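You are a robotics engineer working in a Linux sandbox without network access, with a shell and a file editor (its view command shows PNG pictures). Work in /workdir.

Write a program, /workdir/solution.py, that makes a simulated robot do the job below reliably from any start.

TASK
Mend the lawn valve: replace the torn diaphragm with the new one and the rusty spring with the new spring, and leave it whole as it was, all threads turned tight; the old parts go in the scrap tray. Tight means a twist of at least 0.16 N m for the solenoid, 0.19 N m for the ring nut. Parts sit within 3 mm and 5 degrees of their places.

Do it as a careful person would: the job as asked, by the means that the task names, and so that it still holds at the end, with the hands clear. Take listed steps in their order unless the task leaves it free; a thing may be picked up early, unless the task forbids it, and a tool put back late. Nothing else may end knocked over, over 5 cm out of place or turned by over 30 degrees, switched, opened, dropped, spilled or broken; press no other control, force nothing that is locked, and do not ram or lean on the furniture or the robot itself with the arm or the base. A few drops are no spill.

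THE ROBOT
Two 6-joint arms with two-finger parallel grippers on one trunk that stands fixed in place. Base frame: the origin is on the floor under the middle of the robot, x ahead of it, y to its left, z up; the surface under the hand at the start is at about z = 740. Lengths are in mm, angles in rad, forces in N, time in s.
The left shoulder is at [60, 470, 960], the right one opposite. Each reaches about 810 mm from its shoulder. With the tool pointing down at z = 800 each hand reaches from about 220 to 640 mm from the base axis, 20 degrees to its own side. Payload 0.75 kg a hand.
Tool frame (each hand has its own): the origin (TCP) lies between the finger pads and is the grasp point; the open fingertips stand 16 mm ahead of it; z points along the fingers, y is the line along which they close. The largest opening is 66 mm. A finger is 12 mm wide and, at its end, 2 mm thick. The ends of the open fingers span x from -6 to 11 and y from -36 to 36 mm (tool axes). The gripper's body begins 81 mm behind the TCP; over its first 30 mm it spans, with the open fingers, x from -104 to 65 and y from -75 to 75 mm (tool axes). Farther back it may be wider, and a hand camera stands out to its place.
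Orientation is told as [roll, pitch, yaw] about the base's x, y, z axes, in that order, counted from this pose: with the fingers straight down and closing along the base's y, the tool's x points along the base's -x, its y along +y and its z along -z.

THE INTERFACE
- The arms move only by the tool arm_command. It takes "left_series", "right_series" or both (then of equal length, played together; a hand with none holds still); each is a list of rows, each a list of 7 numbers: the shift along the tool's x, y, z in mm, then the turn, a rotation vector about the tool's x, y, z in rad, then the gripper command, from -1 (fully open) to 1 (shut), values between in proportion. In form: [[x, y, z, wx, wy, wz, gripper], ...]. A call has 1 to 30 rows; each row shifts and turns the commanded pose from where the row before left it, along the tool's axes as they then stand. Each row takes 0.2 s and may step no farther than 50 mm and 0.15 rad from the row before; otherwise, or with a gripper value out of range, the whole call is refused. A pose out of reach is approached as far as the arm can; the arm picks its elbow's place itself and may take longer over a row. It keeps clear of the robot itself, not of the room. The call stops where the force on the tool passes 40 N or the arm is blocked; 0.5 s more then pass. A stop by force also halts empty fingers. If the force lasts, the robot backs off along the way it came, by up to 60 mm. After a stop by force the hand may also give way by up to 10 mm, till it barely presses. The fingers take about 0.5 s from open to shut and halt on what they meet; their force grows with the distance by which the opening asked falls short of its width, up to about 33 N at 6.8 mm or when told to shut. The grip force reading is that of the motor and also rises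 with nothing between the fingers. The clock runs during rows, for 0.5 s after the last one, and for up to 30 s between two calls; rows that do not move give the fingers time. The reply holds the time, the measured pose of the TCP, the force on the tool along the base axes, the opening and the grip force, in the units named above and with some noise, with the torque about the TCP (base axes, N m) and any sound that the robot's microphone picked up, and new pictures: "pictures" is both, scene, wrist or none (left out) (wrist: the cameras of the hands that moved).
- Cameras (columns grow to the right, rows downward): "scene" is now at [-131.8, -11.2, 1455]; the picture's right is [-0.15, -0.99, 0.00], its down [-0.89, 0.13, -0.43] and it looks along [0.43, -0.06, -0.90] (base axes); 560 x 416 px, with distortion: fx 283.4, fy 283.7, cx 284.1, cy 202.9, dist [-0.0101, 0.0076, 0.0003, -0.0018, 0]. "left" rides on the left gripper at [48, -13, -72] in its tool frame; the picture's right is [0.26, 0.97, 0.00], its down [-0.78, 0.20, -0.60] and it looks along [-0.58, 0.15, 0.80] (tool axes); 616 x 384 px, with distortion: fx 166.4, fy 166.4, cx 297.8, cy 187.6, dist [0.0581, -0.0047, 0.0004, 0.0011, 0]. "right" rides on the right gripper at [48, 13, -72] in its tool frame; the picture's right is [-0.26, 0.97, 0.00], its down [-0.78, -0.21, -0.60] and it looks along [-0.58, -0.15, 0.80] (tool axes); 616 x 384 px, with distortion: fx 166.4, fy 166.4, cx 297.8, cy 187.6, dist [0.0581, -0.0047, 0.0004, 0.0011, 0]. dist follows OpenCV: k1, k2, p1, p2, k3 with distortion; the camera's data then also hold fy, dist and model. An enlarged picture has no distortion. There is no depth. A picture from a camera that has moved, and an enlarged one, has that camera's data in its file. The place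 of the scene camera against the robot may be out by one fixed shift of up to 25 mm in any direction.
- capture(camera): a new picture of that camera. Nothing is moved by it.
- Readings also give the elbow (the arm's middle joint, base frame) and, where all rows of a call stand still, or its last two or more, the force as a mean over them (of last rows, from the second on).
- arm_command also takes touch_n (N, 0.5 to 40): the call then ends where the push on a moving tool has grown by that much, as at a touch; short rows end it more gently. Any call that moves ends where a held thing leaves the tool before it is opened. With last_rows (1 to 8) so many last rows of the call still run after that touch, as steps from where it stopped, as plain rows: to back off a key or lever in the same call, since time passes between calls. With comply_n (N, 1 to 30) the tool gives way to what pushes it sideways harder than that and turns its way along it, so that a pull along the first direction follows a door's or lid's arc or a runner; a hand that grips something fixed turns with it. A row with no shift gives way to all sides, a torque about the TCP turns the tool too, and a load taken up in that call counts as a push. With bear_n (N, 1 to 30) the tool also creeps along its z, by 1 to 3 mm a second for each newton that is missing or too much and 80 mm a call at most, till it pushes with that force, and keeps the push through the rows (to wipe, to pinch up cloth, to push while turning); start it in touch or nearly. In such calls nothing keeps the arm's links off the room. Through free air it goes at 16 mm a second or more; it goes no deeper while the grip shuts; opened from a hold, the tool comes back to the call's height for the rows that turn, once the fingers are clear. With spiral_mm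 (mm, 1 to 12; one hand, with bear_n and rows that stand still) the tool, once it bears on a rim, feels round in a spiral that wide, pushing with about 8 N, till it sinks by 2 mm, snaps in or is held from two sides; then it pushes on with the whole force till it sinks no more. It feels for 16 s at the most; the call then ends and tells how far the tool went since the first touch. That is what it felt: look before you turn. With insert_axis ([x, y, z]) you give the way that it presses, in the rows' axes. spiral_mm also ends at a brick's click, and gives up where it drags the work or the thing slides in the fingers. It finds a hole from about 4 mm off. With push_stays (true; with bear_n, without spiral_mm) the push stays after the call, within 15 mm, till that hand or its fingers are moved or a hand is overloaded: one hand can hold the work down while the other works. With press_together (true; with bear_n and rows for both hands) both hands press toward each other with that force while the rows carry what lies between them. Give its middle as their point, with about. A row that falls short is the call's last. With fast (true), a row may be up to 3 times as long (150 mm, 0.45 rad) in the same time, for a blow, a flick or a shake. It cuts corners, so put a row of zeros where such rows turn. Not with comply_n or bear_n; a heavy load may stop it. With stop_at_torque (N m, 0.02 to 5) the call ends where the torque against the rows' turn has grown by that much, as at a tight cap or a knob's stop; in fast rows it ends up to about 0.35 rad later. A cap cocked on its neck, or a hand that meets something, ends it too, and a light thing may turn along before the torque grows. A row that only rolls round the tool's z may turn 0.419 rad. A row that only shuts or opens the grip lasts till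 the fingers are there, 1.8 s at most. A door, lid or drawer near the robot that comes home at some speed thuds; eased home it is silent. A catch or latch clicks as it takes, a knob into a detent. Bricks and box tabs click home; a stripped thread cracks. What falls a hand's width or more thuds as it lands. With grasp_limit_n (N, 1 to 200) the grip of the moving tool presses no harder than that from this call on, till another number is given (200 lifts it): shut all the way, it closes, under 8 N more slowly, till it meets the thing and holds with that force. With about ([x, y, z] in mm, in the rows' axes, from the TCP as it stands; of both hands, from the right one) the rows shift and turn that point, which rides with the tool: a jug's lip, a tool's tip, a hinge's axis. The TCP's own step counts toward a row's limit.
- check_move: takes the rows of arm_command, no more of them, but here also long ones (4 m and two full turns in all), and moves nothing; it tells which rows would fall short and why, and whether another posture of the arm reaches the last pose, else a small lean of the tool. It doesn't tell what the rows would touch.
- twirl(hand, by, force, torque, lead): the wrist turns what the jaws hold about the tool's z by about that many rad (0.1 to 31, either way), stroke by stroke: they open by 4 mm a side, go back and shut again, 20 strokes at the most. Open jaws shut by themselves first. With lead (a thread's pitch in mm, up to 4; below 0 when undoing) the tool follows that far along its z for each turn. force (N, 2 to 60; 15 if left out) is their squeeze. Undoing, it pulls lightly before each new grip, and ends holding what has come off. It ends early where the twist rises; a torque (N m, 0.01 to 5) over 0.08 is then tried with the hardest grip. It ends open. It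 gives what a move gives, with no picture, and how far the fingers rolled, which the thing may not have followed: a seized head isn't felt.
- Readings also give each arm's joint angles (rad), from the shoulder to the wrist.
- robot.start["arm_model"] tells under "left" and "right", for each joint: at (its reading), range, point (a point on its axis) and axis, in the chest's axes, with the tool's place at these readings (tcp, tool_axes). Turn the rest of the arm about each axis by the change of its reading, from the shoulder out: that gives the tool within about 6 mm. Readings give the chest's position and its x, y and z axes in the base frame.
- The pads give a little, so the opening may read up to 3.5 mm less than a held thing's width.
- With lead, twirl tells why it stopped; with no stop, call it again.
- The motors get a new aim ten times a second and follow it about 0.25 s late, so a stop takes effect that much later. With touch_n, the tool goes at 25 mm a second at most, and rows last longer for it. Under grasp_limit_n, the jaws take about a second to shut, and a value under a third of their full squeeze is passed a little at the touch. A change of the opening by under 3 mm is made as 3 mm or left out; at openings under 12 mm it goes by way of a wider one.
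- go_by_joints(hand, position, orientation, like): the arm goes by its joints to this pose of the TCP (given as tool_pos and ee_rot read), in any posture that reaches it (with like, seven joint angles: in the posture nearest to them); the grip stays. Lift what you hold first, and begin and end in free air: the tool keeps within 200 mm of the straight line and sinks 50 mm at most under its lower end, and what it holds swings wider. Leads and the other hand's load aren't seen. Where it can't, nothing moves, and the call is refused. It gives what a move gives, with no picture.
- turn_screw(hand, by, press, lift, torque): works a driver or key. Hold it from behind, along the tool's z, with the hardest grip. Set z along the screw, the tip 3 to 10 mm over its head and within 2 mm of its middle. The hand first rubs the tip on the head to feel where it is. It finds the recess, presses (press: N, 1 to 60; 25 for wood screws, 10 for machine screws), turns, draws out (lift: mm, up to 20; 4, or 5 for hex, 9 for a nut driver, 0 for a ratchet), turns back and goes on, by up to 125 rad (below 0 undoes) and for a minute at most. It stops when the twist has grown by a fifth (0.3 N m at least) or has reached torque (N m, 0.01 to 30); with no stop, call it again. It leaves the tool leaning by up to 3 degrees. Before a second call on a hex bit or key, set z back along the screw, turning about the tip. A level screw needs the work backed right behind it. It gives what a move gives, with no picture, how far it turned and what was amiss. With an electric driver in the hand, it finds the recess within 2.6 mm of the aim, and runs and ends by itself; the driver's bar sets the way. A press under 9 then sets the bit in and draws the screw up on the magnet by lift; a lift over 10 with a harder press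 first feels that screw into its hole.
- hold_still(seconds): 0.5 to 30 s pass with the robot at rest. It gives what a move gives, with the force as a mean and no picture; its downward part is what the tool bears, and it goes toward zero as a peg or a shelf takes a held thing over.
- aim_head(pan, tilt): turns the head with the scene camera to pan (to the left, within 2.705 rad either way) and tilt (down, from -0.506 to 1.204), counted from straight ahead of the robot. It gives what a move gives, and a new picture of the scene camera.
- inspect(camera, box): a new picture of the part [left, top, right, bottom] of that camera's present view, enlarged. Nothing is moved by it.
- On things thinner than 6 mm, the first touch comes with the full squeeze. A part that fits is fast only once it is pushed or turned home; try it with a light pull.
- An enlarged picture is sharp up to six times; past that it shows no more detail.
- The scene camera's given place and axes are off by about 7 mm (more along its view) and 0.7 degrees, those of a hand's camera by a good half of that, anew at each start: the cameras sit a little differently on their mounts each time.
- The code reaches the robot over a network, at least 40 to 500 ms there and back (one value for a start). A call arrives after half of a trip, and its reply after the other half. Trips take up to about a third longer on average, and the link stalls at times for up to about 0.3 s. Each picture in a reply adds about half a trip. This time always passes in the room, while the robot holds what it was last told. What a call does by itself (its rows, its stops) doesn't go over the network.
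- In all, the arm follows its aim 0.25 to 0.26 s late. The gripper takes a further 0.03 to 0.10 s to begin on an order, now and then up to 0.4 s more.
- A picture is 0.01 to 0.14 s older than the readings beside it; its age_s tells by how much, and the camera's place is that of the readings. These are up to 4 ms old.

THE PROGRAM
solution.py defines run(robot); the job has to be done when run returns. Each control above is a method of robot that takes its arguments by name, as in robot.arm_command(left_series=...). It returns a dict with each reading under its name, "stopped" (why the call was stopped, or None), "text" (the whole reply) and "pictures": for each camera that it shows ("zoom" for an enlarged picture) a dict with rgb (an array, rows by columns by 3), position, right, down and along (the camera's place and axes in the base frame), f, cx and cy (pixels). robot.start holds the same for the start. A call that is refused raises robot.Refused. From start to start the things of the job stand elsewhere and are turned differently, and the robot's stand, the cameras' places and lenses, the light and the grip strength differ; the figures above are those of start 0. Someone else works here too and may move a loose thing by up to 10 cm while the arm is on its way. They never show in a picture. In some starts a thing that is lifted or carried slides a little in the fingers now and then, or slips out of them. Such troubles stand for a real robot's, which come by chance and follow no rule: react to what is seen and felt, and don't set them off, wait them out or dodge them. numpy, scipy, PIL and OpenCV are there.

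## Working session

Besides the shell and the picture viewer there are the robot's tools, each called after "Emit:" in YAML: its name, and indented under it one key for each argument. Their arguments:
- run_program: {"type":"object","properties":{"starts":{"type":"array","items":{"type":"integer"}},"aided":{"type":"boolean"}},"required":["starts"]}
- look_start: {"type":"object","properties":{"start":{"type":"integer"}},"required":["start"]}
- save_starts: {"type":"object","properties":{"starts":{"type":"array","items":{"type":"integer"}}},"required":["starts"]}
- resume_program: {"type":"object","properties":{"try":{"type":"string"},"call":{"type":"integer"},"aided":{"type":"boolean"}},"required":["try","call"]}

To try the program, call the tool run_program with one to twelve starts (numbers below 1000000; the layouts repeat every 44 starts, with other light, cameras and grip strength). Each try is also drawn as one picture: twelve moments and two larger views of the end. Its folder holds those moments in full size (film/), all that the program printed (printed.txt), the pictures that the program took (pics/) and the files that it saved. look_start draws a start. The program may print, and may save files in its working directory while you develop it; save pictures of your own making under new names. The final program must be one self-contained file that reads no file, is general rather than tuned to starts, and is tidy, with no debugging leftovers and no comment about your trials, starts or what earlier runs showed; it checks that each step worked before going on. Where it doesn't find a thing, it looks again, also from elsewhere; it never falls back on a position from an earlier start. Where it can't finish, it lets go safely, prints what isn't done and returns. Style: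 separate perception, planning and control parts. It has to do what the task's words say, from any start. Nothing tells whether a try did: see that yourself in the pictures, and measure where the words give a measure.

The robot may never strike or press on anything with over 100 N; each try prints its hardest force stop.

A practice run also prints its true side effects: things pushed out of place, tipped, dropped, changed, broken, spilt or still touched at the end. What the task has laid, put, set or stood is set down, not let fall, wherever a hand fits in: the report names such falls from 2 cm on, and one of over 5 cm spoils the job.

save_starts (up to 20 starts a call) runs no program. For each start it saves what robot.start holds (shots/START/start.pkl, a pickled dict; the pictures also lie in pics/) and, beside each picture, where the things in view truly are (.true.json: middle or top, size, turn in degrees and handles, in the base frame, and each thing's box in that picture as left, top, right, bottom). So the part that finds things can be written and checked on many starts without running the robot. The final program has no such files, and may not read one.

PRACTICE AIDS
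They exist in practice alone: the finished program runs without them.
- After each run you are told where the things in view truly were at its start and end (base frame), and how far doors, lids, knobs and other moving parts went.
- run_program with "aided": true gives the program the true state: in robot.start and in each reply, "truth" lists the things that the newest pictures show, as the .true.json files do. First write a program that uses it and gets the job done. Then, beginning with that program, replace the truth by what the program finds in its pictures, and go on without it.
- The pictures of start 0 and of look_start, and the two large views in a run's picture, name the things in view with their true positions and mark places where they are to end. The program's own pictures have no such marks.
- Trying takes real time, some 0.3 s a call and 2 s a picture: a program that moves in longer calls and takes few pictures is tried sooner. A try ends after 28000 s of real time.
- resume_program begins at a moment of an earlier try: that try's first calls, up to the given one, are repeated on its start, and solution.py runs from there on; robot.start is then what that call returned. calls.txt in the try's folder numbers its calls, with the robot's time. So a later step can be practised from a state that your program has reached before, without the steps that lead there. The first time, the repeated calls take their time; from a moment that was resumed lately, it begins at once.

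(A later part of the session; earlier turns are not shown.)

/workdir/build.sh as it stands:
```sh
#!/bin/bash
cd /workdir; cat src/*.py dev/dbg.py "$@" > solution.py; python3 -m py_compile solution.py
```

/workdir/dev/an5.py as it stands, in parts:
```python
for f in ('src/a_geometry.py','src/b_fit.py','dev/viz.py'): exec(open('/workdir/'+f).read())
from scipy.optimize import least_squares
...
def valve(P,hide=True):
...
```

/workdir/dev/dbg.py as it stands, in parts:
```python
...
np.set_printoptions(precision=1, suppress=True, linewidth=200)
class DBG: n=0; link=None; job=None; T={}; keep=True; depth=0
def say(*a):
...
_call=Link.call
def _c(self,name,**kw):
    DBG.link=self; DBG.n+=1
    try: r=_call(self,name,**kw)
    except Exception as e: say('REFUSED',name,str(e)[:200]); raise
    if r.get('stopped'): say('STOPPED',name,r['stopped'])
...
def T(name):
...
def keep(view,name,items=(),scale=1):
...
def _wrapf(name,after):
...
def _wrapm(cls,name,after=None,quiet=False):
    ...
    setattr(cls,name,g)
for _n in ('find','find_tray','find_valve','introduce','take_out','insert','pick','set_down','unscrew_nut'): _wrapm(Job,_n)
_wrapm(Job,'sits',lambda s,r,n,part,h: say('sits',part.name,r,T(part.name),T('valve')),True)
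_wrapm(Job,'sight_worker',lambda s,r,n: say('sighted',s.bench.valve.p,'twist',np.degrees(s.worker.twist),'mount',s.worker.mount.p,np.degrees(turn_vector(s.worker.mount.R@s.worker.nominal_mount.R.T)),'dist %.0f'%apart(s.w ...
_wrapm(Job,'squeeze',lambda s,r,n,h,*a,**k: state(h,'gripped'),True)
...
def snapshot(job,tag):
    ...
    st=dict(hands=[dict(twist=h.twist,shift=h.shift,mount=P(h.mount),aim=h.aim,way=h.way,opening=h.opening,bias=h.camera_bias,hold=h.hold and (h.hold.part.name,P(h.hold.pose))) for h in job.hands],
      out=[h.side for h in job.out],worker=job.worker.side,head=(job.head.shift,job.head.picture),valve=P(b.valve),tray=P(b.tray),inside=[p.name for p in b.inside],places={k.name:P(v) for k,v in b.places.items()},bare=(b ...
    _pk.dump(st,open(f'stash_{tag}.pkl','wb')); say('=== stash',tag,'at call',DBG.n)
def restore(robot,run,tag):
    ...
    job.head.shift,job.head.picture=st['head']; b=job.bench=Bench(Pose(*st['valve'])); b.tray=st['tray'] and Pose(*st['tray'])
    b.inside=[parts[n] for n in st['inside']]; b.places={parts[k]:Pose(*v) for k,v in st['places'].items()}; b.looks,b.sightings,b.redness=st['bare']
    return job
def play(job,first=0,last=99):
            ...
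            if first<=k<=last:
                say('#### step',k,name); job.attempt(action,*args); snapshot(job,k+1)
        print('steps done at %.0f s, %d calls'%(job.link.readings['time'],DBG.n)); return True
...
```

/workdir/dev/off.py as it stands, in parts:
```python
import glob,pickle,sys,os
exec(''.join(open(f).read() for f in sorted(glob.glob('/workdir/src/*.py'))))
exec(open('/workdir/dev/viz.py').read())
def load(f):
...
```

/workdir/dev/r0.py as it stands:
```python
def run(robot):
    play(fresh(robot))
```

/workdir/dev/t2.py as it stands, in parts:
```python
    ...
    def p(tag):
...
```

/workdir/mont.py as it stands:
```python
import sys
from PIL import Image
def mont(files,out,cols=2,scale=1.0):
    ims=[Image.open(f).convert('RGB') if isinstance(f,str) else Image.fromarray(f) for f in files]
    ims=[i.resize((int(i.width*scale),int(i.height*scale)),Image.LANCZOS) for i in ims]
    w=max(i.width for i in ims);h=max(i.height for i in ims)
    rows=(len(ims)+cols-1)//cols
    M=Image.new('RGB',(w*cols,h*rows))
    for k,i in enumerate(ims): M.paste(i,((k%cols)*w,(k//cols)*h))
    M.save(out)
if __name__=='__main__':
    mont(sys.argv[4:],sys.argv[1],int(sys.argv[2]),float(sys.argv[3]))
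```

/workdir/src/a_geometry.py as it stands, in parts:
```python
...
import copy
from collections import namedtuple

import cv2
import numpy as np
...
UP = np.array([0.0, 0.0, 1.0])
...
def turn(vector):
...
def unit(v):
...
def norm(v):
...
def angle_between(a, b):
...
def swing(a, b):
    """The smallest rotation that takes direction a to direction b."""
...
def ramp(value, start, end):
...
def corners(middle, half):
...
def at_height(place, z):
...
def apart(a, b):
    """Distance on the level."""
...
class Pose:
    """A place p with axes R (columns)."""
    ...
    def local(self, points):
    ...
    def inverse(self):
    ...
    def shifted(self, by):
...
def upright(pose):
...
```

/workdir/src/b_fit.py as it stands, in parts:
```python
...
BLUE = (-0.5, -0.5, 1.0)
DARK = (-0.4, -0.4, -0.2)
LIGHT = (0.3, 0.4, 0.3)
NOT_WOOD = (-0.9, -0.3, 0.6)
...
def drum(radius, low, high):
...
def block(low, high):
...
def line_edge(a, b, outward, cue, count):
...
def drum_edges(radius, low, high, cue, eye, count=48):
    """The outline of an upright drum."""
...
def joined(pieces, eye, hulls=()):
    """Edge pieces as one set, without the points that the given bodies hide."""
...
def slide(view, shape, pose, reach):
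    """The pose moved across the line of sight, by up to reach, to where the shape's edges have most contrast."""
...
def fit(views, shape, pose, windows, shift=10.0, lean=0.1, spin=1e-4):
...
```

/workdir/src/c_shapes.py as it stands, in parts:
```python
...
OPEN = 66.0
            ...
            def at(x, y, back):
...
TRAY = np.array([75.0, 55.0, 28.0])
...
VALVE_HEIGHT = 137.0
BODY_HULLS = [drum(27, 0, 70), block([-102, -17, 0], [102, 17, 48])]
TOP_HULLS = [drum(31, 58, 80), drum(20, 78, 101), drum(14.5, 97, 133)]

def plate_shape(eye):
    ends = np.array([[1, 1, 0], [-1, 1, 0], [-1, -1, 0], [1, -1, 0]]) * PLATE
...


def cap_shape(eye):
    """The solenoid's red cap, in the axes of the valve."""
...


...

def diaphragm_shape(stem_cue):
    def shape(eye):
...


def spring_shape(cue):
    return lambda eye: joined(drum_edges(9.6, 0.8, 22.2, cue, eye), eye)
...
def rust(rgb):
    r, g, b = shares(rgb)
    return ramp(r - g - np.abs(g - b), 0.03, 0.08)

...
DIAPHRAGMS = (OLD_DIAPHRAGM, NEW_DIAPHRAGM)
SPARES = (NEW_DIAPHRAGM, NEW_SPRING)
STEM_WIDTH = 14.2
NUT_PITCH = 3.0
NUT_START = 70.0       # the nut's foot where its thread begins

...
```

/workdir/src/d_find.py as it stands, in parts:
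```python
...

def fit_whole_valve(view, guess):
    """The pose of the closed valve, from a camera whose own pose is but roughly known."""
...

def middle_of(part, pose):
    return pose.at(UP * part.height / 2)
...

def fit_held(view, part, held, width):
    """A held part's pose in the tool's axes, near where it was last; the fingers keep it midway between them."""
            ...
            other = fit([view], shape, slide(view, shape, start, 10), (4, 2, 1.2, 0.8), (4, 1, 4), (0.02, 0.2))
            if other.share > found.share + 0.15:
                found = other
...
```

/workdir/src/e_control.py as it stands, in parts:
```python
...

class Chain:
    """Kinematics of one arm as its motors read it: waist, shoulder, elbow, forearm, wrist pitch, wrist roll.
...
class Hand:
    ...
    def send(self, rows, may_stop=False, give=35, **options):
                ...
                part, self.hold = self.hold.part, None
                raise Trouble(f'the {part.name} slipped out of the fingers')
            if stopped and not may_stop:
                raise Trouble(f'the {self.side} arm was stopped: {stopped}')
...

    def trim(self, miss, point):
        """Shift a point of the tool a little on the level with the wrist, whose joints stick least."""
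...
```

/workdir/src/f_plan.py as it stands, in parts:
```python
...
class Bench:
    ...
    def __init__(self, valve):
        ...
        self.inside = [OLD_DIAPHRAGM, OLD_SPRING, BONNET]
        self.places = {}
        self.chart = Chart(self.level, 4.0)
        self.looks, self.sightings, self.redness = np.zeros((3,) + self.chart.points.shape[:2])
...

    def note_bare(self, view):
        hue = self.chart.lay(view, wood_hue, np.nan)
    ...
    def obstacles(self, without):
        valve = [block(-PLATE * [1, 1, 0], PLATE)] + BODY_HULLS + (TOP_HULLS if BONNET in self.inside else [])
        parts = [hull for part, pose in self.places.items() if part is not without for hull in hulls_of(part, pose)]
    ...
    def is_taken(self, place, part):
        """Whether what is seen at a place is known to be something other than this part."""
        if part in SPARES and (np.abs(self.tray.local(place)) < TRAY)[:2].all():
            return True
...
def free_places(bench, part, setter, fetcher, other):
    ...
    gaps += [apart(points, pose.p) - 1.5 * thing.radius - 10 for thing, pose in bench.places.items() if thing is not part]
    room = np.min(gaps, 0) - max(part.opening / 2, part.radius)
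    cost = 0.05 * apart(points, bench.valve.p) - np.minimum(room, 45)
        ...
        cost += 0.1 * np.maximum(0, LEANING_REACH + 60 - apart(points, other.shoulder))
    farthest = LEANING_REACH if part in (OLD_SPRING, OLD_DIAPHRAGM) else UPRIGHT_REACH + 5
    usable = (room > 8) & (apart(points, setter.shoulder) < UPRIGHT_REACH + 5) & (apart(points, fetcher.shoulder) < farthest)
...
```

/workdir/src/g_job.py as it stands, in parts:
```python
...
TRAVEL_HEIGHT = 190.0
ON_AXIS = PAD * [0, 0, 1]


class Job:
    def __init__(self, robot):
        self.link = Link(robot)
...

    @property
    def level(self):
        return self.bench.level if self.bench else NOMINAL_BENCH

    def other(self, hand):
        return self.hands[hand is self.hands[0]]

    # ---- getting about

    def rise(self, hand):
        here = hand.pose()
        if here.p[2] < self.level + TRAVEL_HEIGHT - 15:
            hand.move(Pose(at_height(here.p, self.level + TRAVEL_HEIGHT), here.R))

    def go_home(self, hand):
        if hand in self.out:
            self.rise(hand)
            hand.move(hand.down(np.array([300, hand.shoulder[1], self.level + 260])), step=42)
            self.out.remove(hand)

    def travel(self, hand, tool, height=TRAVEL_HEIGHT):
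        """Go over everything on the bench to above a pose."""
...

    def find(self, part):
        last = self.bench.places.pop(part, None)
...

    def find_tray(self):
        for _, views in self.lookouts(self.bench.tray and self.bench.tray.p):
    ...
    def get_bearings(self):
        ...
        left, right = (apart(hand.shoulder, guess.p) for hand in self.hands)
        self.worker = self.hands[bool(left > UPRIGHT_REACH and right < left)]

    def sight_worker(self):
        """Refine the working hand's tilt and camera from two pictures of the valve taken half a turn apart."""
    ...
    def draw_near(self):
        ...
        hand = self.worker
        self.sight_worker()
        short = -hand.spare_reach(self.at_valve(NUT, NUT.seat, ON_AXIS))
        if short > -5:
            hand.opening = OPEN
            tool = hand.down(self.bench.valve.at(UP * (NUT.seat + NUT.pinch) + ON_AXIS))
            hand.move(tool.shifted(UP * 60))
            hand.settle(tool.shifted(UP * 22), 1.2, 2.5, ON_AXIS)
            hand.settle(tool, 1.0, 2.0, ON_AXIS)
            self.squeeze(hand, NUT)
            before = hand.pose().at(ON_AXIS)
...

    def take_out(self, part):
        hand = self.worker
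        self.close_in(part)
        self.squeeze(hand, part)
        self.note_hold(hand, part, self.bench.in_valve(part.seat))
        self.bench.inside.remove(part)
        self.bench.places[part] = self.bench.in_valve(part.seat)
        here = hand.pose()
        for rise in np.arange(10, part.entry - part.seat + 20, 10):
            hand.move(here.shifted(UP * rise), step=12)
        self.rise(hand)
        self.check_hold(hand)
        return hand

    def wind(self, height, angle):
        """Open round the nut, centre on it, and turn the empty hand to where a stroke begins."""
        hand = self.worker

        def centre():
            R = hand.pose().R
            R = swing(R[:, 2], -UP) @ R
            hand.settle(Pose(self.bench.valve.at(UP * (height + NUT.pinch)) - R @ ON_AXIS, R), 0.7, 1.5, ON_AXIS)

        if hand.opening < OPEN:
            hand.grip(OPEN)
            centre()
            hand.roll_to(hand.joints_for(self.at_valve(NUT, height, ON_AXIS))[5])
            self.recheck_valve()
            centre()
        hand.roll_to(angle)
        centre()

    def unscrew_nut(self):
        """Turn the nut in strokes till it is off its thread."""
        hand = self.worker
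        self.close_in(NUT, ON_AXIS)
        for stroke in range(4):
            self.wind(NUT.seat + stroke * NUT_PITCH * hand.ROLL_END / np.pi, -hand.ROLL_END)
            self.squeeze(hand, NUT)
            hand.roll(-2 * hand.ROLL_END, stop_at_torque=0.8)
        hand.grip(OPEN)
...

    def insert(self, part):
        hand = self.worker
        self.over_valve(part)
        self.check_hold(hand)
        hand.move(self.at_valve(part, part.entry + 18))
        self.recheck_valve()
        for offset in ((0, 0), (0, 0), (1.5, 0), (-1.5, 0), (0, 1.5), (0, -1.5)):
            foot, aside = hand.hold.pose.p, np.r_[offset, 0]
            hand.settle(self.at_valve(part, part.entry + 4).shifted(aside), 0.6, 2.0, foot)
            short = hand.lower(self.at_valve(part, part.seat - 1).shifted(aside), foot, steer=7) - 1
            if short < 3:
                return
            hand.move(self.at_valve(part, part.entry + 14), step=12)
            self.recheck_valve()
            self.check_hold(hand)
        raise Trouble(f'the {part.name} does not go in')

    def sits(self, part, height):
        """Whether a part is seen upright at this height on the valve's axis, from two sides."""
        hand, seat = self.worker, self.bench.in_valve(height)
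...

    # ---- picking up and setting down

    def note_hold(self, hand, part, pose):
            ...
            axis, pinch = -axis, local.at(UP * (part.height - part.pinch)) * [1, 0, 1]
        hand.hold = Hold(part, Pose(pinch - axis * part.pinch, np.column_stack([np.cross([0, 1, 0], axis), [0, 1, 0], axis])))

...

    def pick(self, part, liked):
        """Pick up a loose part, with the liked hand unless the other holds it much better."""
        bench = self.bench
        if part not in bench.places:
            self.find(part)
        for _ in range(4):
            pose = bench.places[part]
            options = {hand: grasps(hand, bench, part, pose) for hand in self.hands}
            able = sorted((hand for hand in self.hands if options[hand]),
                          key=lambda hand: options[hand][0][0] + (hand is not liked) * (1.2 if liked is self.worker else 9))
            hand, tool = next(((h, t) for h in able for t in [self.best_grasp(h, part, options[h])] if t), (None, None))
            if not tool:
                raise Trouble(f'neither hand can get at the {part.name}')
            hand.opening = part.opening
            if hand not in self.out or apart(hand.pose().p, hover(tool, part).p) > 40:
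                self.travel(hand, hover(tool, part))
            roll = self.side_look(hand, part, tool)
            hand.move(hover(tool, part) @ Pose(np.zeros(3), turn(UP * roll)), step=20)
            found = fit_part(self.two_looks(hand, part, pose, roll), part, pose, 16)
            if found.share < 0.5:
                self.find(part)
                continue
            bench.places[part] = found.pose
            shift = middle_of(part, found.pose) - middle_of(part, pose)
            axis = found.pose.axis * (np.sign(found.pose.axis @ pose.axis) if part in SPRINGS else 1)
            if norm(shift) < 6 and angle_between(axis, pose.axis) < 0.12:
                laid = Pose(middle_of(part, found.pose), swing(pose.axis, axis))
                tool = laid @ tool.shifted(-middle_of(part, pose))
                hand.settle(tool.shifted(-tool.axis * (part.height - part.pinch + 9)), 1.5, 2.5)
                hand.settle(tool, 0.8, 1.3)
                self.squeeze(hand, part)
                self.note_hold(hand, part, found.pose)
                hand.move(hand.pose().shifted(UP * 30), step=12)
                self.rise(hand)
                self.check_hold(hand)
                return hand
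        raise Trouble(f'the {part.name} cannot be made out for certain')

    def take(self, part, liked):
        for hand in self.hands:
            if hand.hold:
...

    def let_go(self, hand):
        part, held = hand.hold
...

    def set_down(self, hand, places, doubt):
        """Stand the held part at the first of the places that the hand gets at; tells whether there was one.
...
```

View /tmp/m.png

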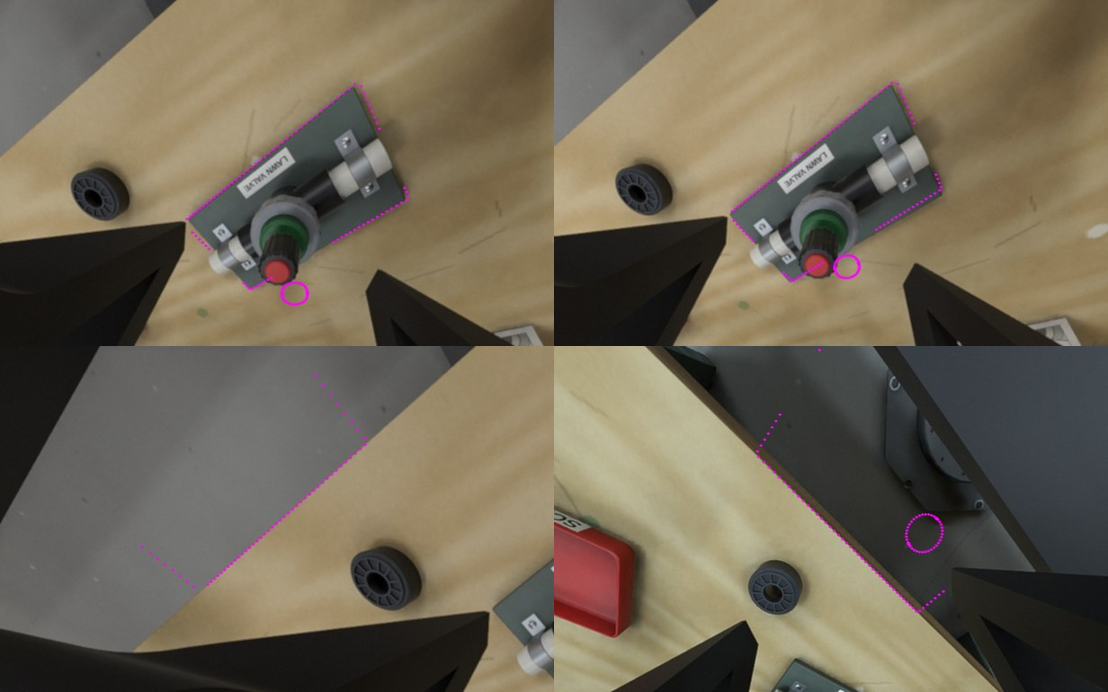

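```bash
cd /workdir && cat > dev/sub.py <<'EOF'
def sub(f,a,b,n=1):
    s=open(f).read(); assert a in s,(f,a); open(f,'w').write(s.replace(a,b,n))
def between(f,a,b,new):
    s=open(f).read(); i=s.index(a); j=s.index(b,i) if b else len(s); open(f,'w').write(s[:i]+new+s[j:])
A,B,C,D,E,F,G=['/workdir/src/'+n for n in ('a_geometry.py','b_fit.py','c_shapes.py','d_find.py','e_control.py','f_plan.py','g_job.py')]
DBGF='/workdir/dev/dbg.py'
EOF
python3 - <<'EOF'
exec(open('/workdir/dev/sub.py').read())
between(C,'def plate_shape(eye):','def cap_shape','''def plate_edges(eye, which):
    ends = np.array([[1, 1, 0], [-1, 1, 0], [-1, -1, 0], [1, -1, 0]]) * PLATE
    pieces = []
    for a, b in zip(ends[which], np.roll(ends, -1, 0)[which]):
        outward = unit(a + b)
        level = UP * (0 if outward @ (eye - a) > 0 else PLATE[2])
        pieces.append(line_edge(a + level, b + level, outward, NOT_WOOD, int(norm(a - b) / 5)))
    return joined(pieces, eye, BODY_HULLS + TOP_HULLS)


plate_shape, plate_sides, plate_ends = (partial(plate_edges, which=which) for which in ([0, 1, 2, 3], [0, 2], [1, 3]))


''')
sub(A,'from collections import namedtuple\n','from collections import namedtuple\nfrom functools import partial\n')
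between(D,'def fit_whole_valve','def middle_of','''def borne_out(view, found, *pieces):
    """A fit, with its share cut down where one of these pieces of its shape is out of sight or does not agree."""
    shares = [fit([view], piece, found.pose, (1.5,), 1e-3, 1e-5, 1e-5).share for piece in pieces]
    return found._replace(share=min(found.share, 1.4 * min(shares)))


def fit_whole_valve(view, guess):
    """The pose of the closed valve, from a camera whose own pose is but roughly known."""
    fits = []
    for start in (guess, slide(view, plate_shape, guess, 35)):
        plate = fit([view], plate_shape, start, (12, 6, 3), 20, 0.03, 0.1).pose
        cap = slide(view, cap_shape, plate, 35).at(UP * VALVE_HEIGHT)
        start = Pose(plate.p, swing(plate.axis, cap - plate.p) @ plate.R)
        found = fit([view], whole_valve_shape, start, (9, 5, 3, 1.5, 1.5), 20, 0.1, 0.1)
        fits.append(borne_out(view, found, plate_sides, plate_ends, cap_shape))
    return best_of(fits)


def fit_plate(view, guess, reach):
    """Where the valve stands on its known level."""
    sight = slide(view, plate_shape, guess, reach).p - view.camera.p
    start = Pose(view.camera.p + sight * (guess.p - view.camera.p)[2] / sight[2], guess.R)
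    found = fit([view], plate_shape, start, (max(reach / 2, 4), 4, 2, 1.5), (20, 20, 0.01), 1e-4, 0.2)
    return borne_out(view, found, plate_sides, plate_ends)


''')
sub(D,'    shares = [fit([view], piece, found.pose, (1.5,), 1e-3, 1e-5, 1e-5).share for piece in pieces]\n    return found._replace(share=min(found.share, 1.4 * min(shares)))',
'    least = min(fit([view], piece, found.pose, (1.5,), 1e-3, 1e-5, 1e-5).share for piece in pieces)\n    return found._replace(share=min(found.share, 1.4 * least))')
EOF
ls runs/018_start0 | tr '\n' ' '; cat > /tmp/a.py <<'EOF'
exec(open('/workdir/dev/off.py').read())
import time
sys.path.insert(0,'/workdir'); import truthlib
rng=np.random.default_rng(0)
for f in sorted(glob.glob('/workdir/runs/030_start29/z_00*whole0.pkl'))[:4]:
    v=load(f)
    for g in (Pose([451,24.5,742],turn(UP*np.radians(99))),upright(v.poses[0])):
        r=fit_whole_valve(v,g); print(f[-18:],r.pose.p,np.degrees(r.pose.tilt).round(1),round(r.share,2))
for d in sorted(glob.glob('/workdir/runs/018_start*')):
    s=int(d.split('start')[1]); t=truthlib.things(s)['lawn valve body']; out=[]
    for f in sorted(glob.glob(d+'/z_*_valve*.pkl')):
        v=load(f)
        for k in range(3):
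            g=Pose(np.r_[t['centre'][:2],740]+rng.normal(0,8,3),turn(UP*np.radians(t['yaw']+rng.normal(0,2))))
            r=fit_whole_valve(v,g); out.append('%.2f/%.1f'%(r.share,np.degrees(r.pose.tilt)))
    print(s,*out)
EOF
python3 /tmp/a.py
```

```text
calls.txt film film.png log.pkl pics printed.txt solution.py truth.pkl z_003_scene.pkl z_003_scene.png z_004_tile.pkl z_004_tile.png z_005_tile.pkl z_005_tile.png z_006_tile.pkl z_006_tile.png z_009_right_valve.pkl z_009_right_valve.png z_011_tray.pkl z_011_tray.png z_015_left_valve.pkl z_015_left_valve.png z_017_dia_far.pkl z_017_dia_far.png z_019_dia_near.pkl z_019_dia_near.png z_022_spr_far.pkl z_022_spr_far.png z_024_spr_near.pkl z_024_spr_near.png /z_0008_whole0.pkl [483.38  32.76 741.55] 7.1 0.92
/z_0008_whole0.pkl [483.37  32.76 741.56] 7.1 0.92
/z_0010_whole0.pkl [483.35  32.75 741.54] 7.1 0.91
/z_0010_whole0.pkl [483.35  32.75 741.54] 7.1 0.91
/z_0011_whole0.pkl [450.7   26.42 740.88] 0.0 0.0
/z_0011_whole0.pkl [ 236.57 -147.33  741.82] 0.0 0.0
/z_0022_whole0.pkl [440.75  41.41 741.11] 0.4 0.0
/z_0022_whole0.pkl [ 214.03 -132.98  754.08] 15.2 0.17
0 1.00/2.0 1.00/2.0 1.00/2.0 0.97/5.6 0.97/5.6 0.97/5.6
1 1.00/1.6 1.00/1.6 1.00/1.6 1.00/1.1 1.00/1.1 1.00/1.1
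11 1.00/4.3 1.00/4.3 1.00/4.3 1.00/1.3 1.00/1.3 1.00/1.3
16 1.00/1.2 1.00/1.2 1.00/1.2 1.00/0.5 1.00/0.5 1.00/0.5
17 0.98/2.3 0.97/2.3 0.97/2.3 1.00/3.2 1.00/3.2 1.00/3.2
23 1.00/2.8 1.00/2.8 1.00/2.8 0.94/2.2 0.94/2.2 0.94/2.2
24 1.00/3.2 1.00/3.2 1.00/3.2 1.00/2.6 1.00/2.6 1.00/2.6
3 1.00/2.1 1.00/2.1 1.00/2.1 1.00/2.4 1.00/2.4 1.00/2.4
30 1.00/0.1 1.00/0.1 1.00/0.1 1.00/2.0 1.00/2.0 1.00/1.9
35 1.00/0.7 1.00/0.7 1.00/0.7 0.68/1.3 0.68/1.3 0.92/1.1
39 1.00/5.3 1.00/5.3 1.00/5.3 0.76/4.3 0.75/4.3 0.75/4.3
5 1.00/0.7 1.00/0.7 1.00/0.7 1.00/4.3 1.00/4.3 1.00/4.3
```

```bash
cd /workdir && python3 mont.py /tmp/m.png 3 0.7 runs/030_start11/z_0342_held*.jpg runs/030_start11/z_0373_held*.jpg runs/030_start11/z_0376_held*.jpg runs/030_start1/z_*held_new_spring*.jpg runs/030_start11/pics/32[01]_zoom.png runs/030_start0/pics/30[0-2]_zoom.png 2>&1 | tail -1; ls runs/030_start0/pics | tail -8 | tr '\n' ' '; grep -h "fit_held new spring" runs/030_start1/log.txt | cut -c1-150
```

```text
FileNotFoundError: [Errno 2] No such file or directory: 'runs/030_start0/pics/30[0-2]_zoom.png'
327_zoom.json 327_zoom.png 339_zoom.json 339_zoom.png 340_zoom.json 340_zoom.png 342_zoom.json 342_zoom.png [ 510  552]  fit_held new spring pinch [ 1.4 -0.  11.2] d [-1.3 -0.   0.1] lean 2.4 was -0.3 share 0.79 52 w 19.4 T[376, 265, 916] y-141.0 t1
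[ 513  555]  fit_held new spring pinch [ 2.7 -0.4  9.2] d [ 1.3 -0.4 -2. ] lean 5.5 was 2.4 share 0.73 52 w 19.4 T[438, 59, 914] y-124.0 t3
```

```bash
cd /workdir && python3 mont.py /tmp/m.png 4 0.55 runs/030_start11/z_0342_held*.jpg runs/030_start11/z_0373_held*.jpg runs/030_start11/z_0376_held*.jpg runs/030_start1/z_*held_new_spring*.jpg runs/030_start0/pics/34[02]_zoom.png $(ls runs/030_start11/pics/*zoom.png | tail -11 | head -1)
```

```text
(no output)
```

View /tmp/m.png

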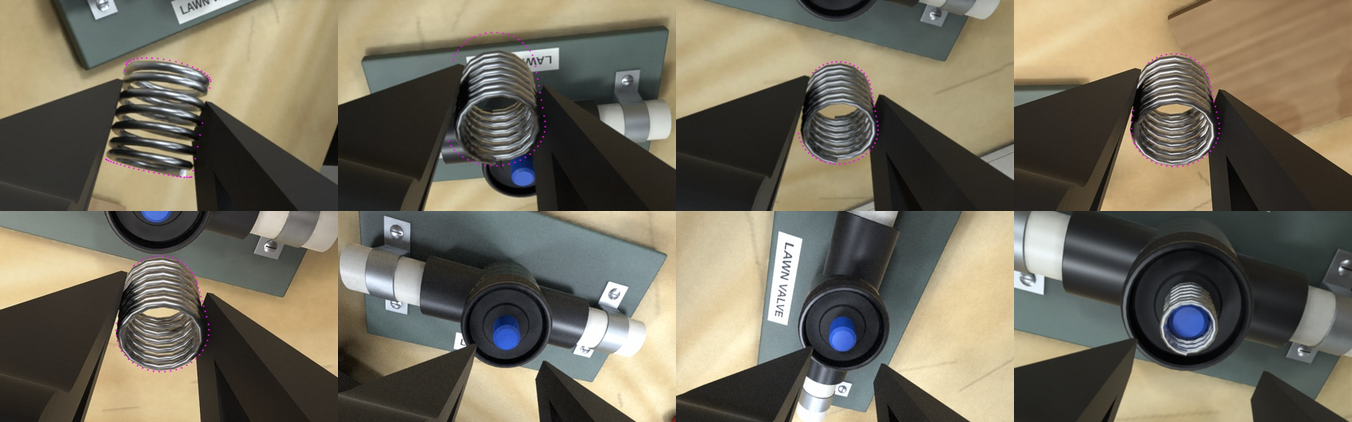

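```bash
cd /workdir && cp src/g_job.py dev/g_job_030.py && python3 - <<'EOF'
exec(open('/workdir/dev/sub.py').read())
# ---- shapes
between(C,'def diaphragm_shape','def spring_shape','''def stem_shape(cue):
    return lambda eye: joined(drum_edges(7.1, 4, 17.5, cue, eye, 36), eye, [drum(22, 0, 2.5)])


def diaphragm_shape(stem_cue):
    def shape(eye):
        brim = joined(drum_edges(22, 0.5, 2.5, DARK, eye, 64), eye, [drum(8, 4, 19)])
        return joined([brim, stem_shape(stem_cue)(eye)], eye)
    return shape


''')
sub(C,'    return ramp(r - g - np.abs(g - b), 0.03, 0.08)','    redness = r - g - np.abs(g - b)\n    return ramp(redness, 0.03, 0.08) * ramp(redness, 0.25, 0.18)')
sub(C,"NUT_START = 70.0       # the nut's foot where its thread begins","NUT_THREAD = 19.7      # how far the nut turns from the start of its thread to its seat")
sub(C,"SPARES = (NEW_DIAPHRAGM, NEW_SPRING)","SPARES = (NEW_DIAPHRAGM, NEW_SPRING)\nSCRAP = (OLD_DIAPHRAGM, OLD_SPRING)\nSTEMS = {OLD_DIAPHRAGM: stem_shape(LIGHT), NEW_DIAPHRAGM: stem_shape(BLUE)}     # all that shows of them in the valve")
# ---- finding
sub(D,'if other.share > found.share + 0.15:','if other.share > max(found.share + 0.15, 0.62) and abs(other.pose.at(UP * part.pinch)[1]) < 1.5:')
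sub(D,'def fit_held(','''def fit_seated(views, part, seat):
    """A part's pose near its seat in the valve; the share is zero unless it is in that seat."""
    found = fit(suited(views, part, seat), STEMS.get(part, part.shape), seat, (4, 2, 0.8), 4.0, 0.01)
    miss = middle_of(part, found.pose) - middle_of(part, seat)
    return found if norm(miss[:2]) < 2.7 and abs(miss[2]) < 2.7 else found._replace(share=0.0)


def fit_held(''')
# ---- control
sub(E,'''class Chain:''','''class Slip(Trouble):
    """A part has left the fingers above this place."""

    def __init__(self, part, place):
        super().__init__(f'the {part.name} slipped out of the fingers')
        self.part, self.place = part, place


class Chain:''')
sub(E,"raise Trouble(f'the {part.name} slipped out of the fingers')\n            if stopped","raise Slip(part, self.pose().p)\n            if stopped")
sub(E,'''    def trim(self''','''    def screw_home(self, torque, step):
        """Turn what the fingers grip slowly till it is this tight or the wrist is at its end; tells whether it is tight."""
        while True:
            for _ in range(8):
                self.roll(step)
                if -self.pose().axis @ self.reading('moment') > torque:
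                    return True
            if self.aim[5] < 0.05 - self.ROLL_END:
                return False
            self.roll(min(1.45, self.aim[5] + self.ROLL_END), 0.05, may_stop=True, stop_at_torque=0.15)

    def trim(self''')
# ---- planning
sub(F,'''        self.places = {}
''','''        self.places = {}      # of the loose parts whose place is known
        self.hints = {}       # where to look first for the others
        self.spoilt = []      # places where setting down has failed
        self.undone = 0.0     # how far the ring nut is turned back from its seat
''')
sub(F,'''    def note_bare(''','''    @property
    def nut(self):
        """The ring nut, with the height at which it now sits."""
        return NUT._replace(seat=NUT.seat + np.clip(self.undone, 0, NUT_THREAD) * NUT_PITCH / (2 * np.pi))

    def forget(self, part, near):
        self.places.pop(part, None)
        self.inside = [thing for thing in self.inside if thing is not part]
        self.hints[part] = near

    def in_tray(self, place, margin=0):
        return bool((np.abs(self.tray.local(place)) < TRAY - margin)[:2].all())

    def note_bare(''')
sub(F,'valve = [block(-PLATE * [1, 1, 0], PLATE)] + BODY_HULLS + (TOP','valve = [block(-PLATE * [1, 1, 0], PLATE), drum(27, 0, 64), PIPE_HULL] + (TOP')
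sub(C,'BODY_HULLS = [drum(27, 0, 70), block([-102, -17, 0], [102, 17, 48])]','PIPE_HULL = block([-102, -17, 0], [102, 17, 48])\nBODY_HULLS = [drum(27, 0, 70), PIPE_HULL]')
sub(F,'if part in SPARES and (np.abs(self.tray.local(place)) < TRAY)[:2].all():','if part in SPARES and part not in self.hints and self.in_tray(place):')
sub(F,'''    room = np.min(gaps, 0)''','''    gaps += [apart(points, place) for place in bench.spoilt]
    room = np.min(gaps, 0)''')
sub(F,'if part in (OLD_SPRING, OLD_DIAPHRAGM) else','if part in SCRAP else')
# ---- job
between(G,'    def find(self, part):','    def find_tray','''    def locate(self, part):
        """Make sure that it is known where a part is."""
        bench, near = self.bench, self.bench.hints.get(part)
        if part in bench.places or part in bench.inside or self.holder():
            return
        if near is not None and apart(near, bench.valve.p) < 90 and self.find_in_valve(part):
            return
        for eye, views in self.lookouts(near):
            for place in [p for p in patches(views, part, self.level) if not bench.is_taken(p, part)][:3 * len(views)]:
                if self.find_at(eye, part, Pose(place)):
                    return
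        raise Trouble(f'the {part.name} is nowhere to be seen')

    def find_at(self, eye, part, guess):
        view = eye.look(corners(middle_of(part, guess), part.radius + 22))
        found = fit_part([view], part, guess, 18)
        if is_convincing(view, part, found):
            self.bench.places[part] = grounded(view, part, found.pose, self.level)
        return part in self.bench.places

    def find_in_valve(self, part):
        """Look into the valve from two sides for a part that sits in its seat or lies awry on the valve."""
        hand = self.worker
        hand.opening = part.opening
        if hand not in self.out or apart(hand.pose().p, self.bench.valve.p) > 15:
            self.over_valve(part)
        hand.move(hover(self.at_valve(part, part.seat + 5), part), step=15)
        self.recheck_valve()
        seat = self.bench.in_valve(part.seat)
        views = self.two_looks(hand, part, seat, -np.copysign(1.6, hand.aim[5]))
        if fit_seated(views, part, seat).share > 0.4:
            self.bench.inside.append(part)
            return True
        found = fit_part(views, part, seat.shifted(UP * 8), 16)
        if found.share > 0.5:
            self.bench.places[part] = found.pose
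        return found.share > 0.5

''')
sub(G,'''    # ---- getting about
''','''    def holder(self):
        return next((hand for hand in self.hands if hand.hold), None)

    # ---- getting about
''')
sub(G,'''        self.worker = self.hands[bool(left > UPRIGHT_REACH and right < left)]
''','''        self.worker = self.hands[bool(left > UPRIGHT_REACH and right < left)]
        return True
''')
sub(G,'''            self.sight_worker()

    def take_stock(self):
        self.find_tray()
        for part in SPARES:
            if part not in self.bench.places:
                self.find(part)
''','''            self.sight_worker()
        return True

    def take_stock(self):
        self.find_tray()
        for part in SPARES:
            self.locate(part)
        return True
''')
between(G,'    def take_out(self, part):','    def insert(self','''    def take_out(self, part):
        hand, bench = self.worker, self.bench
        self.close_in(part)
        bench.forget(part, bench.valve.p)
        self.squeeze(hand, part)
        self.note_hold(hand, part, bench.in_valve(part.seat))
        here = hand.pose()
        for rise in np.arange(10, part.entry - part.seat + 20, 10):
            hand.move(here.shifted(UP * rise), step=12)
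            if hand.pose().p[2] - here.p[2] < rise - 14:
                hand.move(here, step=12)
                self.let_go(hand)
                bench.forget(part, bench.valve.p)
                bench.undone -= 4 * (part is BONNET)
                raise Trouble(f'the {part.name} does not come out')
        self.rise(hand)
        self.check_hold(hand)
        return hand

    def grip_to_turn(self, part, angle):
        """Open round a threaded part, centre on it, turn the empty hand to where a stroke begins, and grip."""
        hand = self.worker

        def centre():
            R = hand.pose().R
            R = swing(R[:, 2], -UP) @ R
            hand.settle(Pose(self.bench.valve.at(UP * (part.seat + part.pinch)) - R @ ON_AXIS, R), 0.7, 1.5, ON_AXIS)

        if hand.opening < part.opening:
            hand.grip(part.opening)
            centre()
            hand.roll_to(hand.joints_for(self.at_valve(part, part.seat, ON_AXIS))[5])
            self.recheck_valve()
            centre()
        hand.roll_to(angle)
        centre()
        self.squeeze(hand, part)

    def turn_nut(self, action, *arguments, **options):
        """Let the hand that grips the nut do a turning action, and count how far it turns."""
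        before = self.worker.joints()[5]
        result = action(*arguments, **options)
        self.bench.undone += self.worker.joints()[5] - before
        return result

    def unscrew_nut(self):
        hand, bench = self.worker, self.bench
        self.close_in(bench.nut, ON_AXIS)
        while bench.undone < NUT_THREAD + 1.5:
            self.grip_to_turn(bench.nut, -hand.ROLL_END)
            if not self.turn_nut(hand.roll, -2 * hand.ROLL_END, may_stop=True, stop_at_torque=0.8):
                raise Trouble('the ring nut sticks')
        hand.grip(OPEN)
        self.rise(hand)

''')
between(G,'    def insert(self','    # ---- picking up','''    def insert(self, part):
        hand = self.worker
        self.over_valve(part)
        self.check_hold(hand)
        for offset in ((0, 0), (0, 0), (1.5, 0), (-1.5, 0), (0, 1.5), (0, -1.5)):
            hand.move(self.at_valve(part, part.entry + 16), step=20)
            self.check_hold(hand)
            self.recheck_valve()
            if not is_straight(hand.hold):
                return
            foot, aside = hand.hold.pose.p, np.r_[offset, 0]
            hand.settle(self.at_valve(part, part.entry + 4).shifted(aside), 0.6, 2.0, foot)
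            if hand.lower(self.at_valve(part, part.seat - 1).shifted(aside), foot, steer=7) < 4:
                self.let_go(hand)
                self.bench.forget(part, self.bench.valve.p)
                return
        raise Trouble(f'the {part.name} does not go in')

''')
sub(G,'''        hand.hold = Hold(part, Pose(pinch''','''        self.bench.forget(part, pose.p)
        hand.hold = Hold(part, Pose(pinch''')
between(G,'    def pick(self, part, liked):','    def let_go','''    def pick(self, part, liked):
        """Pick up a loose part, with the liked hand unless the other holds it much better.

        Where the part turns out to lie otherwise than was thought, only its place is put right."""
        bench, pose = self.bench, self.bench.places[part]
        options = {hand: grasps(hand, bench, part, pose) for hand in self.hands}
        able = sorted((hand for hand in self.hands if options[hand]),
                      key=lambda hand: options[hand][0][0] + (hand is not liked) * (1.2 if liked is self.worker else 9))
        hand, tool = next(((h, t) for h in able for t in [self.best_grasp(h, part, options[h])] if t), (None, None))
        bench.forget(part, pose.p)
        if not tool:
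            raise Trouble(f'neither hand can get at the {part.name}')
        hand.opening = part.opening
        if hand not in self.out or apart(hand.pose().p, hover(tool, part).p) > 40:
            self.travel(hand, hover(tool, part))
        roll = self.side_look(hand, part, tool)
        hand.move(hover(tool, part) @ Pose(np.zeros(3), turn(UP * roll)), step=20)
        found = fit_part(self.two_looks(hand, part, pose, roll), part, pose, 16)
        if found.share < 0.5:
            return
        shift = middle_of(part, found.pose) - middle_of(part, pose)
        axis = found.pose.axis * (np.sign(found.pose.axis @ pose.axis) if part in SPRINGS else 1)
        if norm(shift) > 6 or angle_between(axis, pose.axis) > 0.12:
            bench.places[part] = found.pose
            return
        tool = Pose(middle_of(part, found.pose), swing(pose.axis, axis)) @ tool.shifted(-middle_of(part, pose))
        hand.settle(tool.shifted(-tool.axis * (part.height - part.pinch + 9)), 1.5, 2.5)
        hand.settle(tool, 0.8, 1.3)
        self.squeeze(hand, part)
        self.note_hold(hand, part, found.pose)
        hand.move(hand.pose().shifted(UP * 30), step=12)
        self.rise(hand)
        self.check_hold(hand)

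    def take(self, part, liked):
        if part in self.bench.inside:
            self.take_out(part)
        else:
            self.pick(part, liked)

''')
sub(G,'''        self.rise(hand)
        self.check_hold(hand)
        return hand

    def grip_to_turn''','''        self.rise(hand)
        self.check_hold(hand)

    def grip_to_turn''')
between(G,'    def set_down(self',None,'''    def release_for(self, hand, place):
        self.go_home(self.other(hand))
        for tool in releases(hand, self.bench, place)[:4]:
            if hand.can_take(Pose(at_height(tool.p, self.level + TRAVEL_HEIGHT), tool.R), tool):
                return tool
        return None

    def set_down(self, hand, places, doubt):
        """Stand the held part at the first of the places that the hand gets at.

        It feels for the ground up to doubt mm under where that should be."""
        part = hand.hold.part
        place, tool = next(((p, t) for p in places for t in [self.release_for(hand, p)] if t), (None, None))
        if not tool:
            raise Trouble(f'there is no place in reach for the {part.name}')
        self.bench.spoilt.append(place)
        stood = upright(tool @ hand.hold.pose)
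        self.travel(hand, tool)
        hand.move(tool.shifted(UP * 35))
        self.check_hold(hand)
        tool, foot = stood @ hand.hold.pose.inverse(), hand.hold.pose.p
        hand.settle(tool.shifted(UP * 11), 3, 2.5, foot)
        hand.lower(tool.shifted(-UP * doubt), foot)
        self.let_go(hand)
        self.bench.places[part] = Pose(at_height(self.bench.places[part].p, place[2]))
        self.bench.spoilt.pop()

    def put_aside(self, hand, fetcher):
        self.set_down(hand, free_places(self.bench, hand.hold.part, hand, fetcher, self.other(hand))[:8], 9)

    def put_in_tray(self, hand):
        part = hand.hold.part
        self.find_tray()
        self.set_down(hand, tray_places(self.bench, hand), 3)
        self.look_again(hand, part)

    def look_again(self, hand, part):
        """See whether a part and the tray are where they are thought to be."""
        pose = self.bench.places[part]
        self.find_tray()
        self.bench.forget(part, pose.p)
        if hand in self.out:
            self.find_at(hand, part, pose)

    # ---- the steps: each does the next thing that is needed, and tells whether it is complete

    def open_valve(self):
        self.locate(BONNET)
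        place = self.bench.places.get(BONNET)
        if place and apart(place.p, self.bench.valve.p) > 75:
            return True
        if self.holder():
            self.put_aside(self.holder(), self.worker)
        elif BONNET in self.bench.inside and self.bench.undone < NUT_THREAD + 1.5:
            self.unscrew_nut()
        else:
            self.take(BONNET, self.worker)
        return False

    def scrap(self, part):
        self.locate(part)
        place, hand = self.bench.places.get(part), self.holder()
        if place and self.bench.in_tray(middle_of(part, place), 0.8 * part.radius):
            return True
        nearest = min(self.hands, key=lambda h: apart(h.shoulder, self.bench.tray.p))
        if not hand:
            self.take(part, nearest)
        elif hand is nearest:
            self.put_in_tray(hand)
        else:
            self.put_aside(hand, nearest)
        return False

    def put_in(self, part):
        self.locate(part)
        hand = self.holder()
        if part in self.bench.inside:
            self.bench.undone = NUT_THREAD
            return True
        if not hand:
            self.take(part, self.worker)
        elif hand is self.worker and is_straight(hand.hold):
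            self.insert(part)
        else:
            self.put_aside(hand, self.worker)
        return False

    def screw_down_nut(self):
        hand, bench, tight = self.worker, self.bench, False
        self.close_in(bench.nut, ON_AXIS)
        while not tight and bench.undone > -9:
            self.grip_to_turn(bench.nut, hand.ROLL_END)
            hand.move(hand.pose().shifted(-UP * 3), step=10)
            easy = min(bench.undone - 1.2, hand.aim[5] + hand.ROLL_END)
            free = easy <= 0 or self.turn_nut(hand.roll, easy, 0.3, may_stop=True, stop_at_torque=0.25)
            if not free or hand.aim[5] > 0.1 - hand.ROLL_END:
                tight = self.turn_nut(hand.screw_home, NUT_TORQUE, 0.025)
        hand.grip(OPEN)
        self.rise(hand)
        if not tight:
            bench.undone = NUT_THREAD
            raise Trouble('the ring nut does not take its thread')
        if bench.undone > 3:
            self.unscrew_nut()
            bench.undone = NUT_THREAD
            raise Trouble('the ring nut binds before it is down')
        return True

    def tighten_solenoid(self):
        hand = self.worker
        self.close_in(BONNET, ON_AXIS)
        for angle in (hand.aim[5], hand.ROLL_END, hand.ROLL_END):
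            self.grip_to_turn(BONNET, angle)
            if hand.screw_home(SOLENOID_TORQUE, 0.007):
                hand.grip(BONNET.opening)
                self.rise(hand)
                return True
        raise Trouble('the solenoid does not get tight')

    def check_valve(self):
        self.bench.forget(BONNET, self.bench.valve.p)
        self.find_in_valve(BONNET)
        if BONNET not in self.bench.inside:
            raise Trouble('the bonnet is not seen to sit right')
        return True

    def clear_hands(self):
        for hand in self.hands:
            self.go_home(hand)
        return True

    def steps(self):
        return [
            ('find the valve', self.get_bearings),
            ('find the spares and the scrap tray', self.take_stock),
            ('bring the valve within easy reach', self.draw_near),
            ('take off the ring nut and the bonnet', self.open_valve),
            ('scrap the rusty spring', self.scrap, OLD_SPRING),
            ('scrap the torn diaphragm', self.scrap, OLD_DIAPHRAGM),
            ('put in the new diaphragm', self.put_in, NEW_DIAPHRAGM),
            ('put in the new spring', self.put_in, NEW_SPRING),
            ('put the bonnet back', self.put_in, BONNET),
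            ('screw the ring nut tight', self.screw_down_nut),
            ('turn the solenoid tight', self.tighten_solenoid),
            ('check the closed valve', self.check_valve),
            ('take the hands away', self.clear_hands),
        ]

    # ---- when things go wrong

    def back_off(self):
        for hand in list(self.out):
            if not hand.hold and hand.opening == 0:
                hand.grip(min(hand.width + 16, OPEN))
            self.rise(hand)
            hand.rebase()

    def see_through(self, step, *arguments):
        """Repeat a step till it is complete, backing off after each trouble."""
        troubles = 0
        for _ in range(24):
            shaken, troubles = troubles % 1, int(troubles)
            try:
                if shaken:
                    self.back_off()
                if step(*arguments):
                    return
            except (Trouble, self.link.robot.Refused) as trouble:
                if isinstance(trouble, Slip):
                    self.bench.forget(trouble.part, trouble.place)
                troubles += 1.5
                if troubles > 5:
                    raise
                print(f'Trying again: {trouble}.')
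        raise Trouble('it does not come to an end')
''')
between(G,'    def see_through(self',None,'''    def see_through(self, step, *arguments):
        """Repeat a step till it is complete, backing off after each trouble."""
        troubles, shaken = [], False
        for _ in range(24):
            try:
                if shaken:
                    self.back_off()
                shaken = False
                if step(*arguments):
                    return
            except (Trouble, self.link.robot.Refused) as trouble:
                if isinstance(trouble, Slip):
                    self.bench.forget(trouble.part, trouble.place)
                troubles, shaken = troubles + [trouble], True
                if len(troubles) > 4:
                    raise
                print(f'Trying again: {trouble}.')
        raise Trouble('it does not come to an end')
''')
sub(G,'ON_AXIS = PAD * [0, 0, 1]\n','ON_AXIS = PAD * [0, 0, 1]\n# The twist to be read at the wrist (N m): well over what is asked, since the reading includes the joint\'s friction.\nNUT_TORQUE = 0.6\nSOLENOID_TORQUE = 0.38\n')
s=open(F).read()+'''

def tray_places(bench, hand):
    """Places on the tray's floor, best first: clear of what lies there, then near the hand's shoulder."""
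    def cost(place):
        crowded = sum(max(0.0, thing.radius + 32 - apart(place, pose.p)) for thing, pose in bench.places.items())
        return crowded + 0.1 * apart(place, hand.shoulder)

    return sorted((bench.tray.at([x, y, TRAY_FLOOR]) for x, y in ((-30, 0), (30, 0), (0, -15), (0, 15))), key=cost)


def is_straight(hold):
    return angle_between(hold.pose.axis, -UP) < 0.14
'''
open(F,'w').write(s)
# ---- debug hooks
sub(DBGF,"for _n in ('find','find_tray','find_valve','introduce','take_out','insert','pick','set_down','unscrew_nut')","for _n in ('find_in_valve','find_tray','find_valve','introduce','take_out','insert','pick','set_down','unscrew_nut','lookouts')")
between(DBGF,"_wrapm(Job,'sits'","_wrapm(Job,'sight_worker'",'''def _fs(r,views,part,seat):
    say('seated',part.name,'miss',middle_of(part,r.pose)-middle_of(part,seat),'share %.2f'%r.share,r.count,T(part.name),T('valve'))
    for v in views: keep(v,'seated_'+part.name,[(STEMS.get(part,part.shape),r.pose)])
_wrapf('fit_seated',_fs)
_wrapm(Hand,'screw_home',lambda s,r,n,*a: say('screw_home',r,n,'calls Mz',s.reading('moment')[2],'w',s.width,'q6 %.2f'%s.aim[5],'undone before %.2f'%DBG.job.bench.undone),True)
_wrapm(Job,'screw_down_nut',lambda s,r,n: say('nut down, undone %.2f'%s.bench.undone),True)
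''')
sub(DBGF,"bare=(b.looks","hints={k.name:v for k,v in b.hints.items()},undone=b.undone,bare=(b.looks")
sub(DBGF,"b.looks,b.sightings,b.redness=st['bare']","b.looks,b.sightings,b.redness=st['bare']; b.hints={parts[k]:v for k,v in st['hints'].items()}; b.undone=st['undone']")
sub(DBGF,"job.attempt(action,*args)","job.see_through(action,*args)")
sub(DBGF,"    try: r=_call(self,name,**kw)\n    except Exception as e: say('REFUSED',name,str(e)[:200]); raise","    DBG.real+=name!='check_move'\n    try: r=_call(self,name,**kw)\n    except Exception as e: say('REFUSED',name,str(e)[:200]); raise")
sub(DBGF,"class DBG: n=0;","class DBG: n=0; real=0;")
EOF
./build.sh dev/r0.py; grep -n "def set_down" -A3 src/g_job.py | head; sed -n '160,163p' runs/030_start11/calls.txt
```

```text
451:    def set_down(self, hand, places, doubt):
452-        """Stand the held part at the first of the places that the hand gets at.
453-
454-        It feels for the ground up to doubt mm under where that should be."""
160 193.6 s arm_command
161 195.8 s arm_command
162 196.9 s arm_command
163 198.0 s arm_command
```

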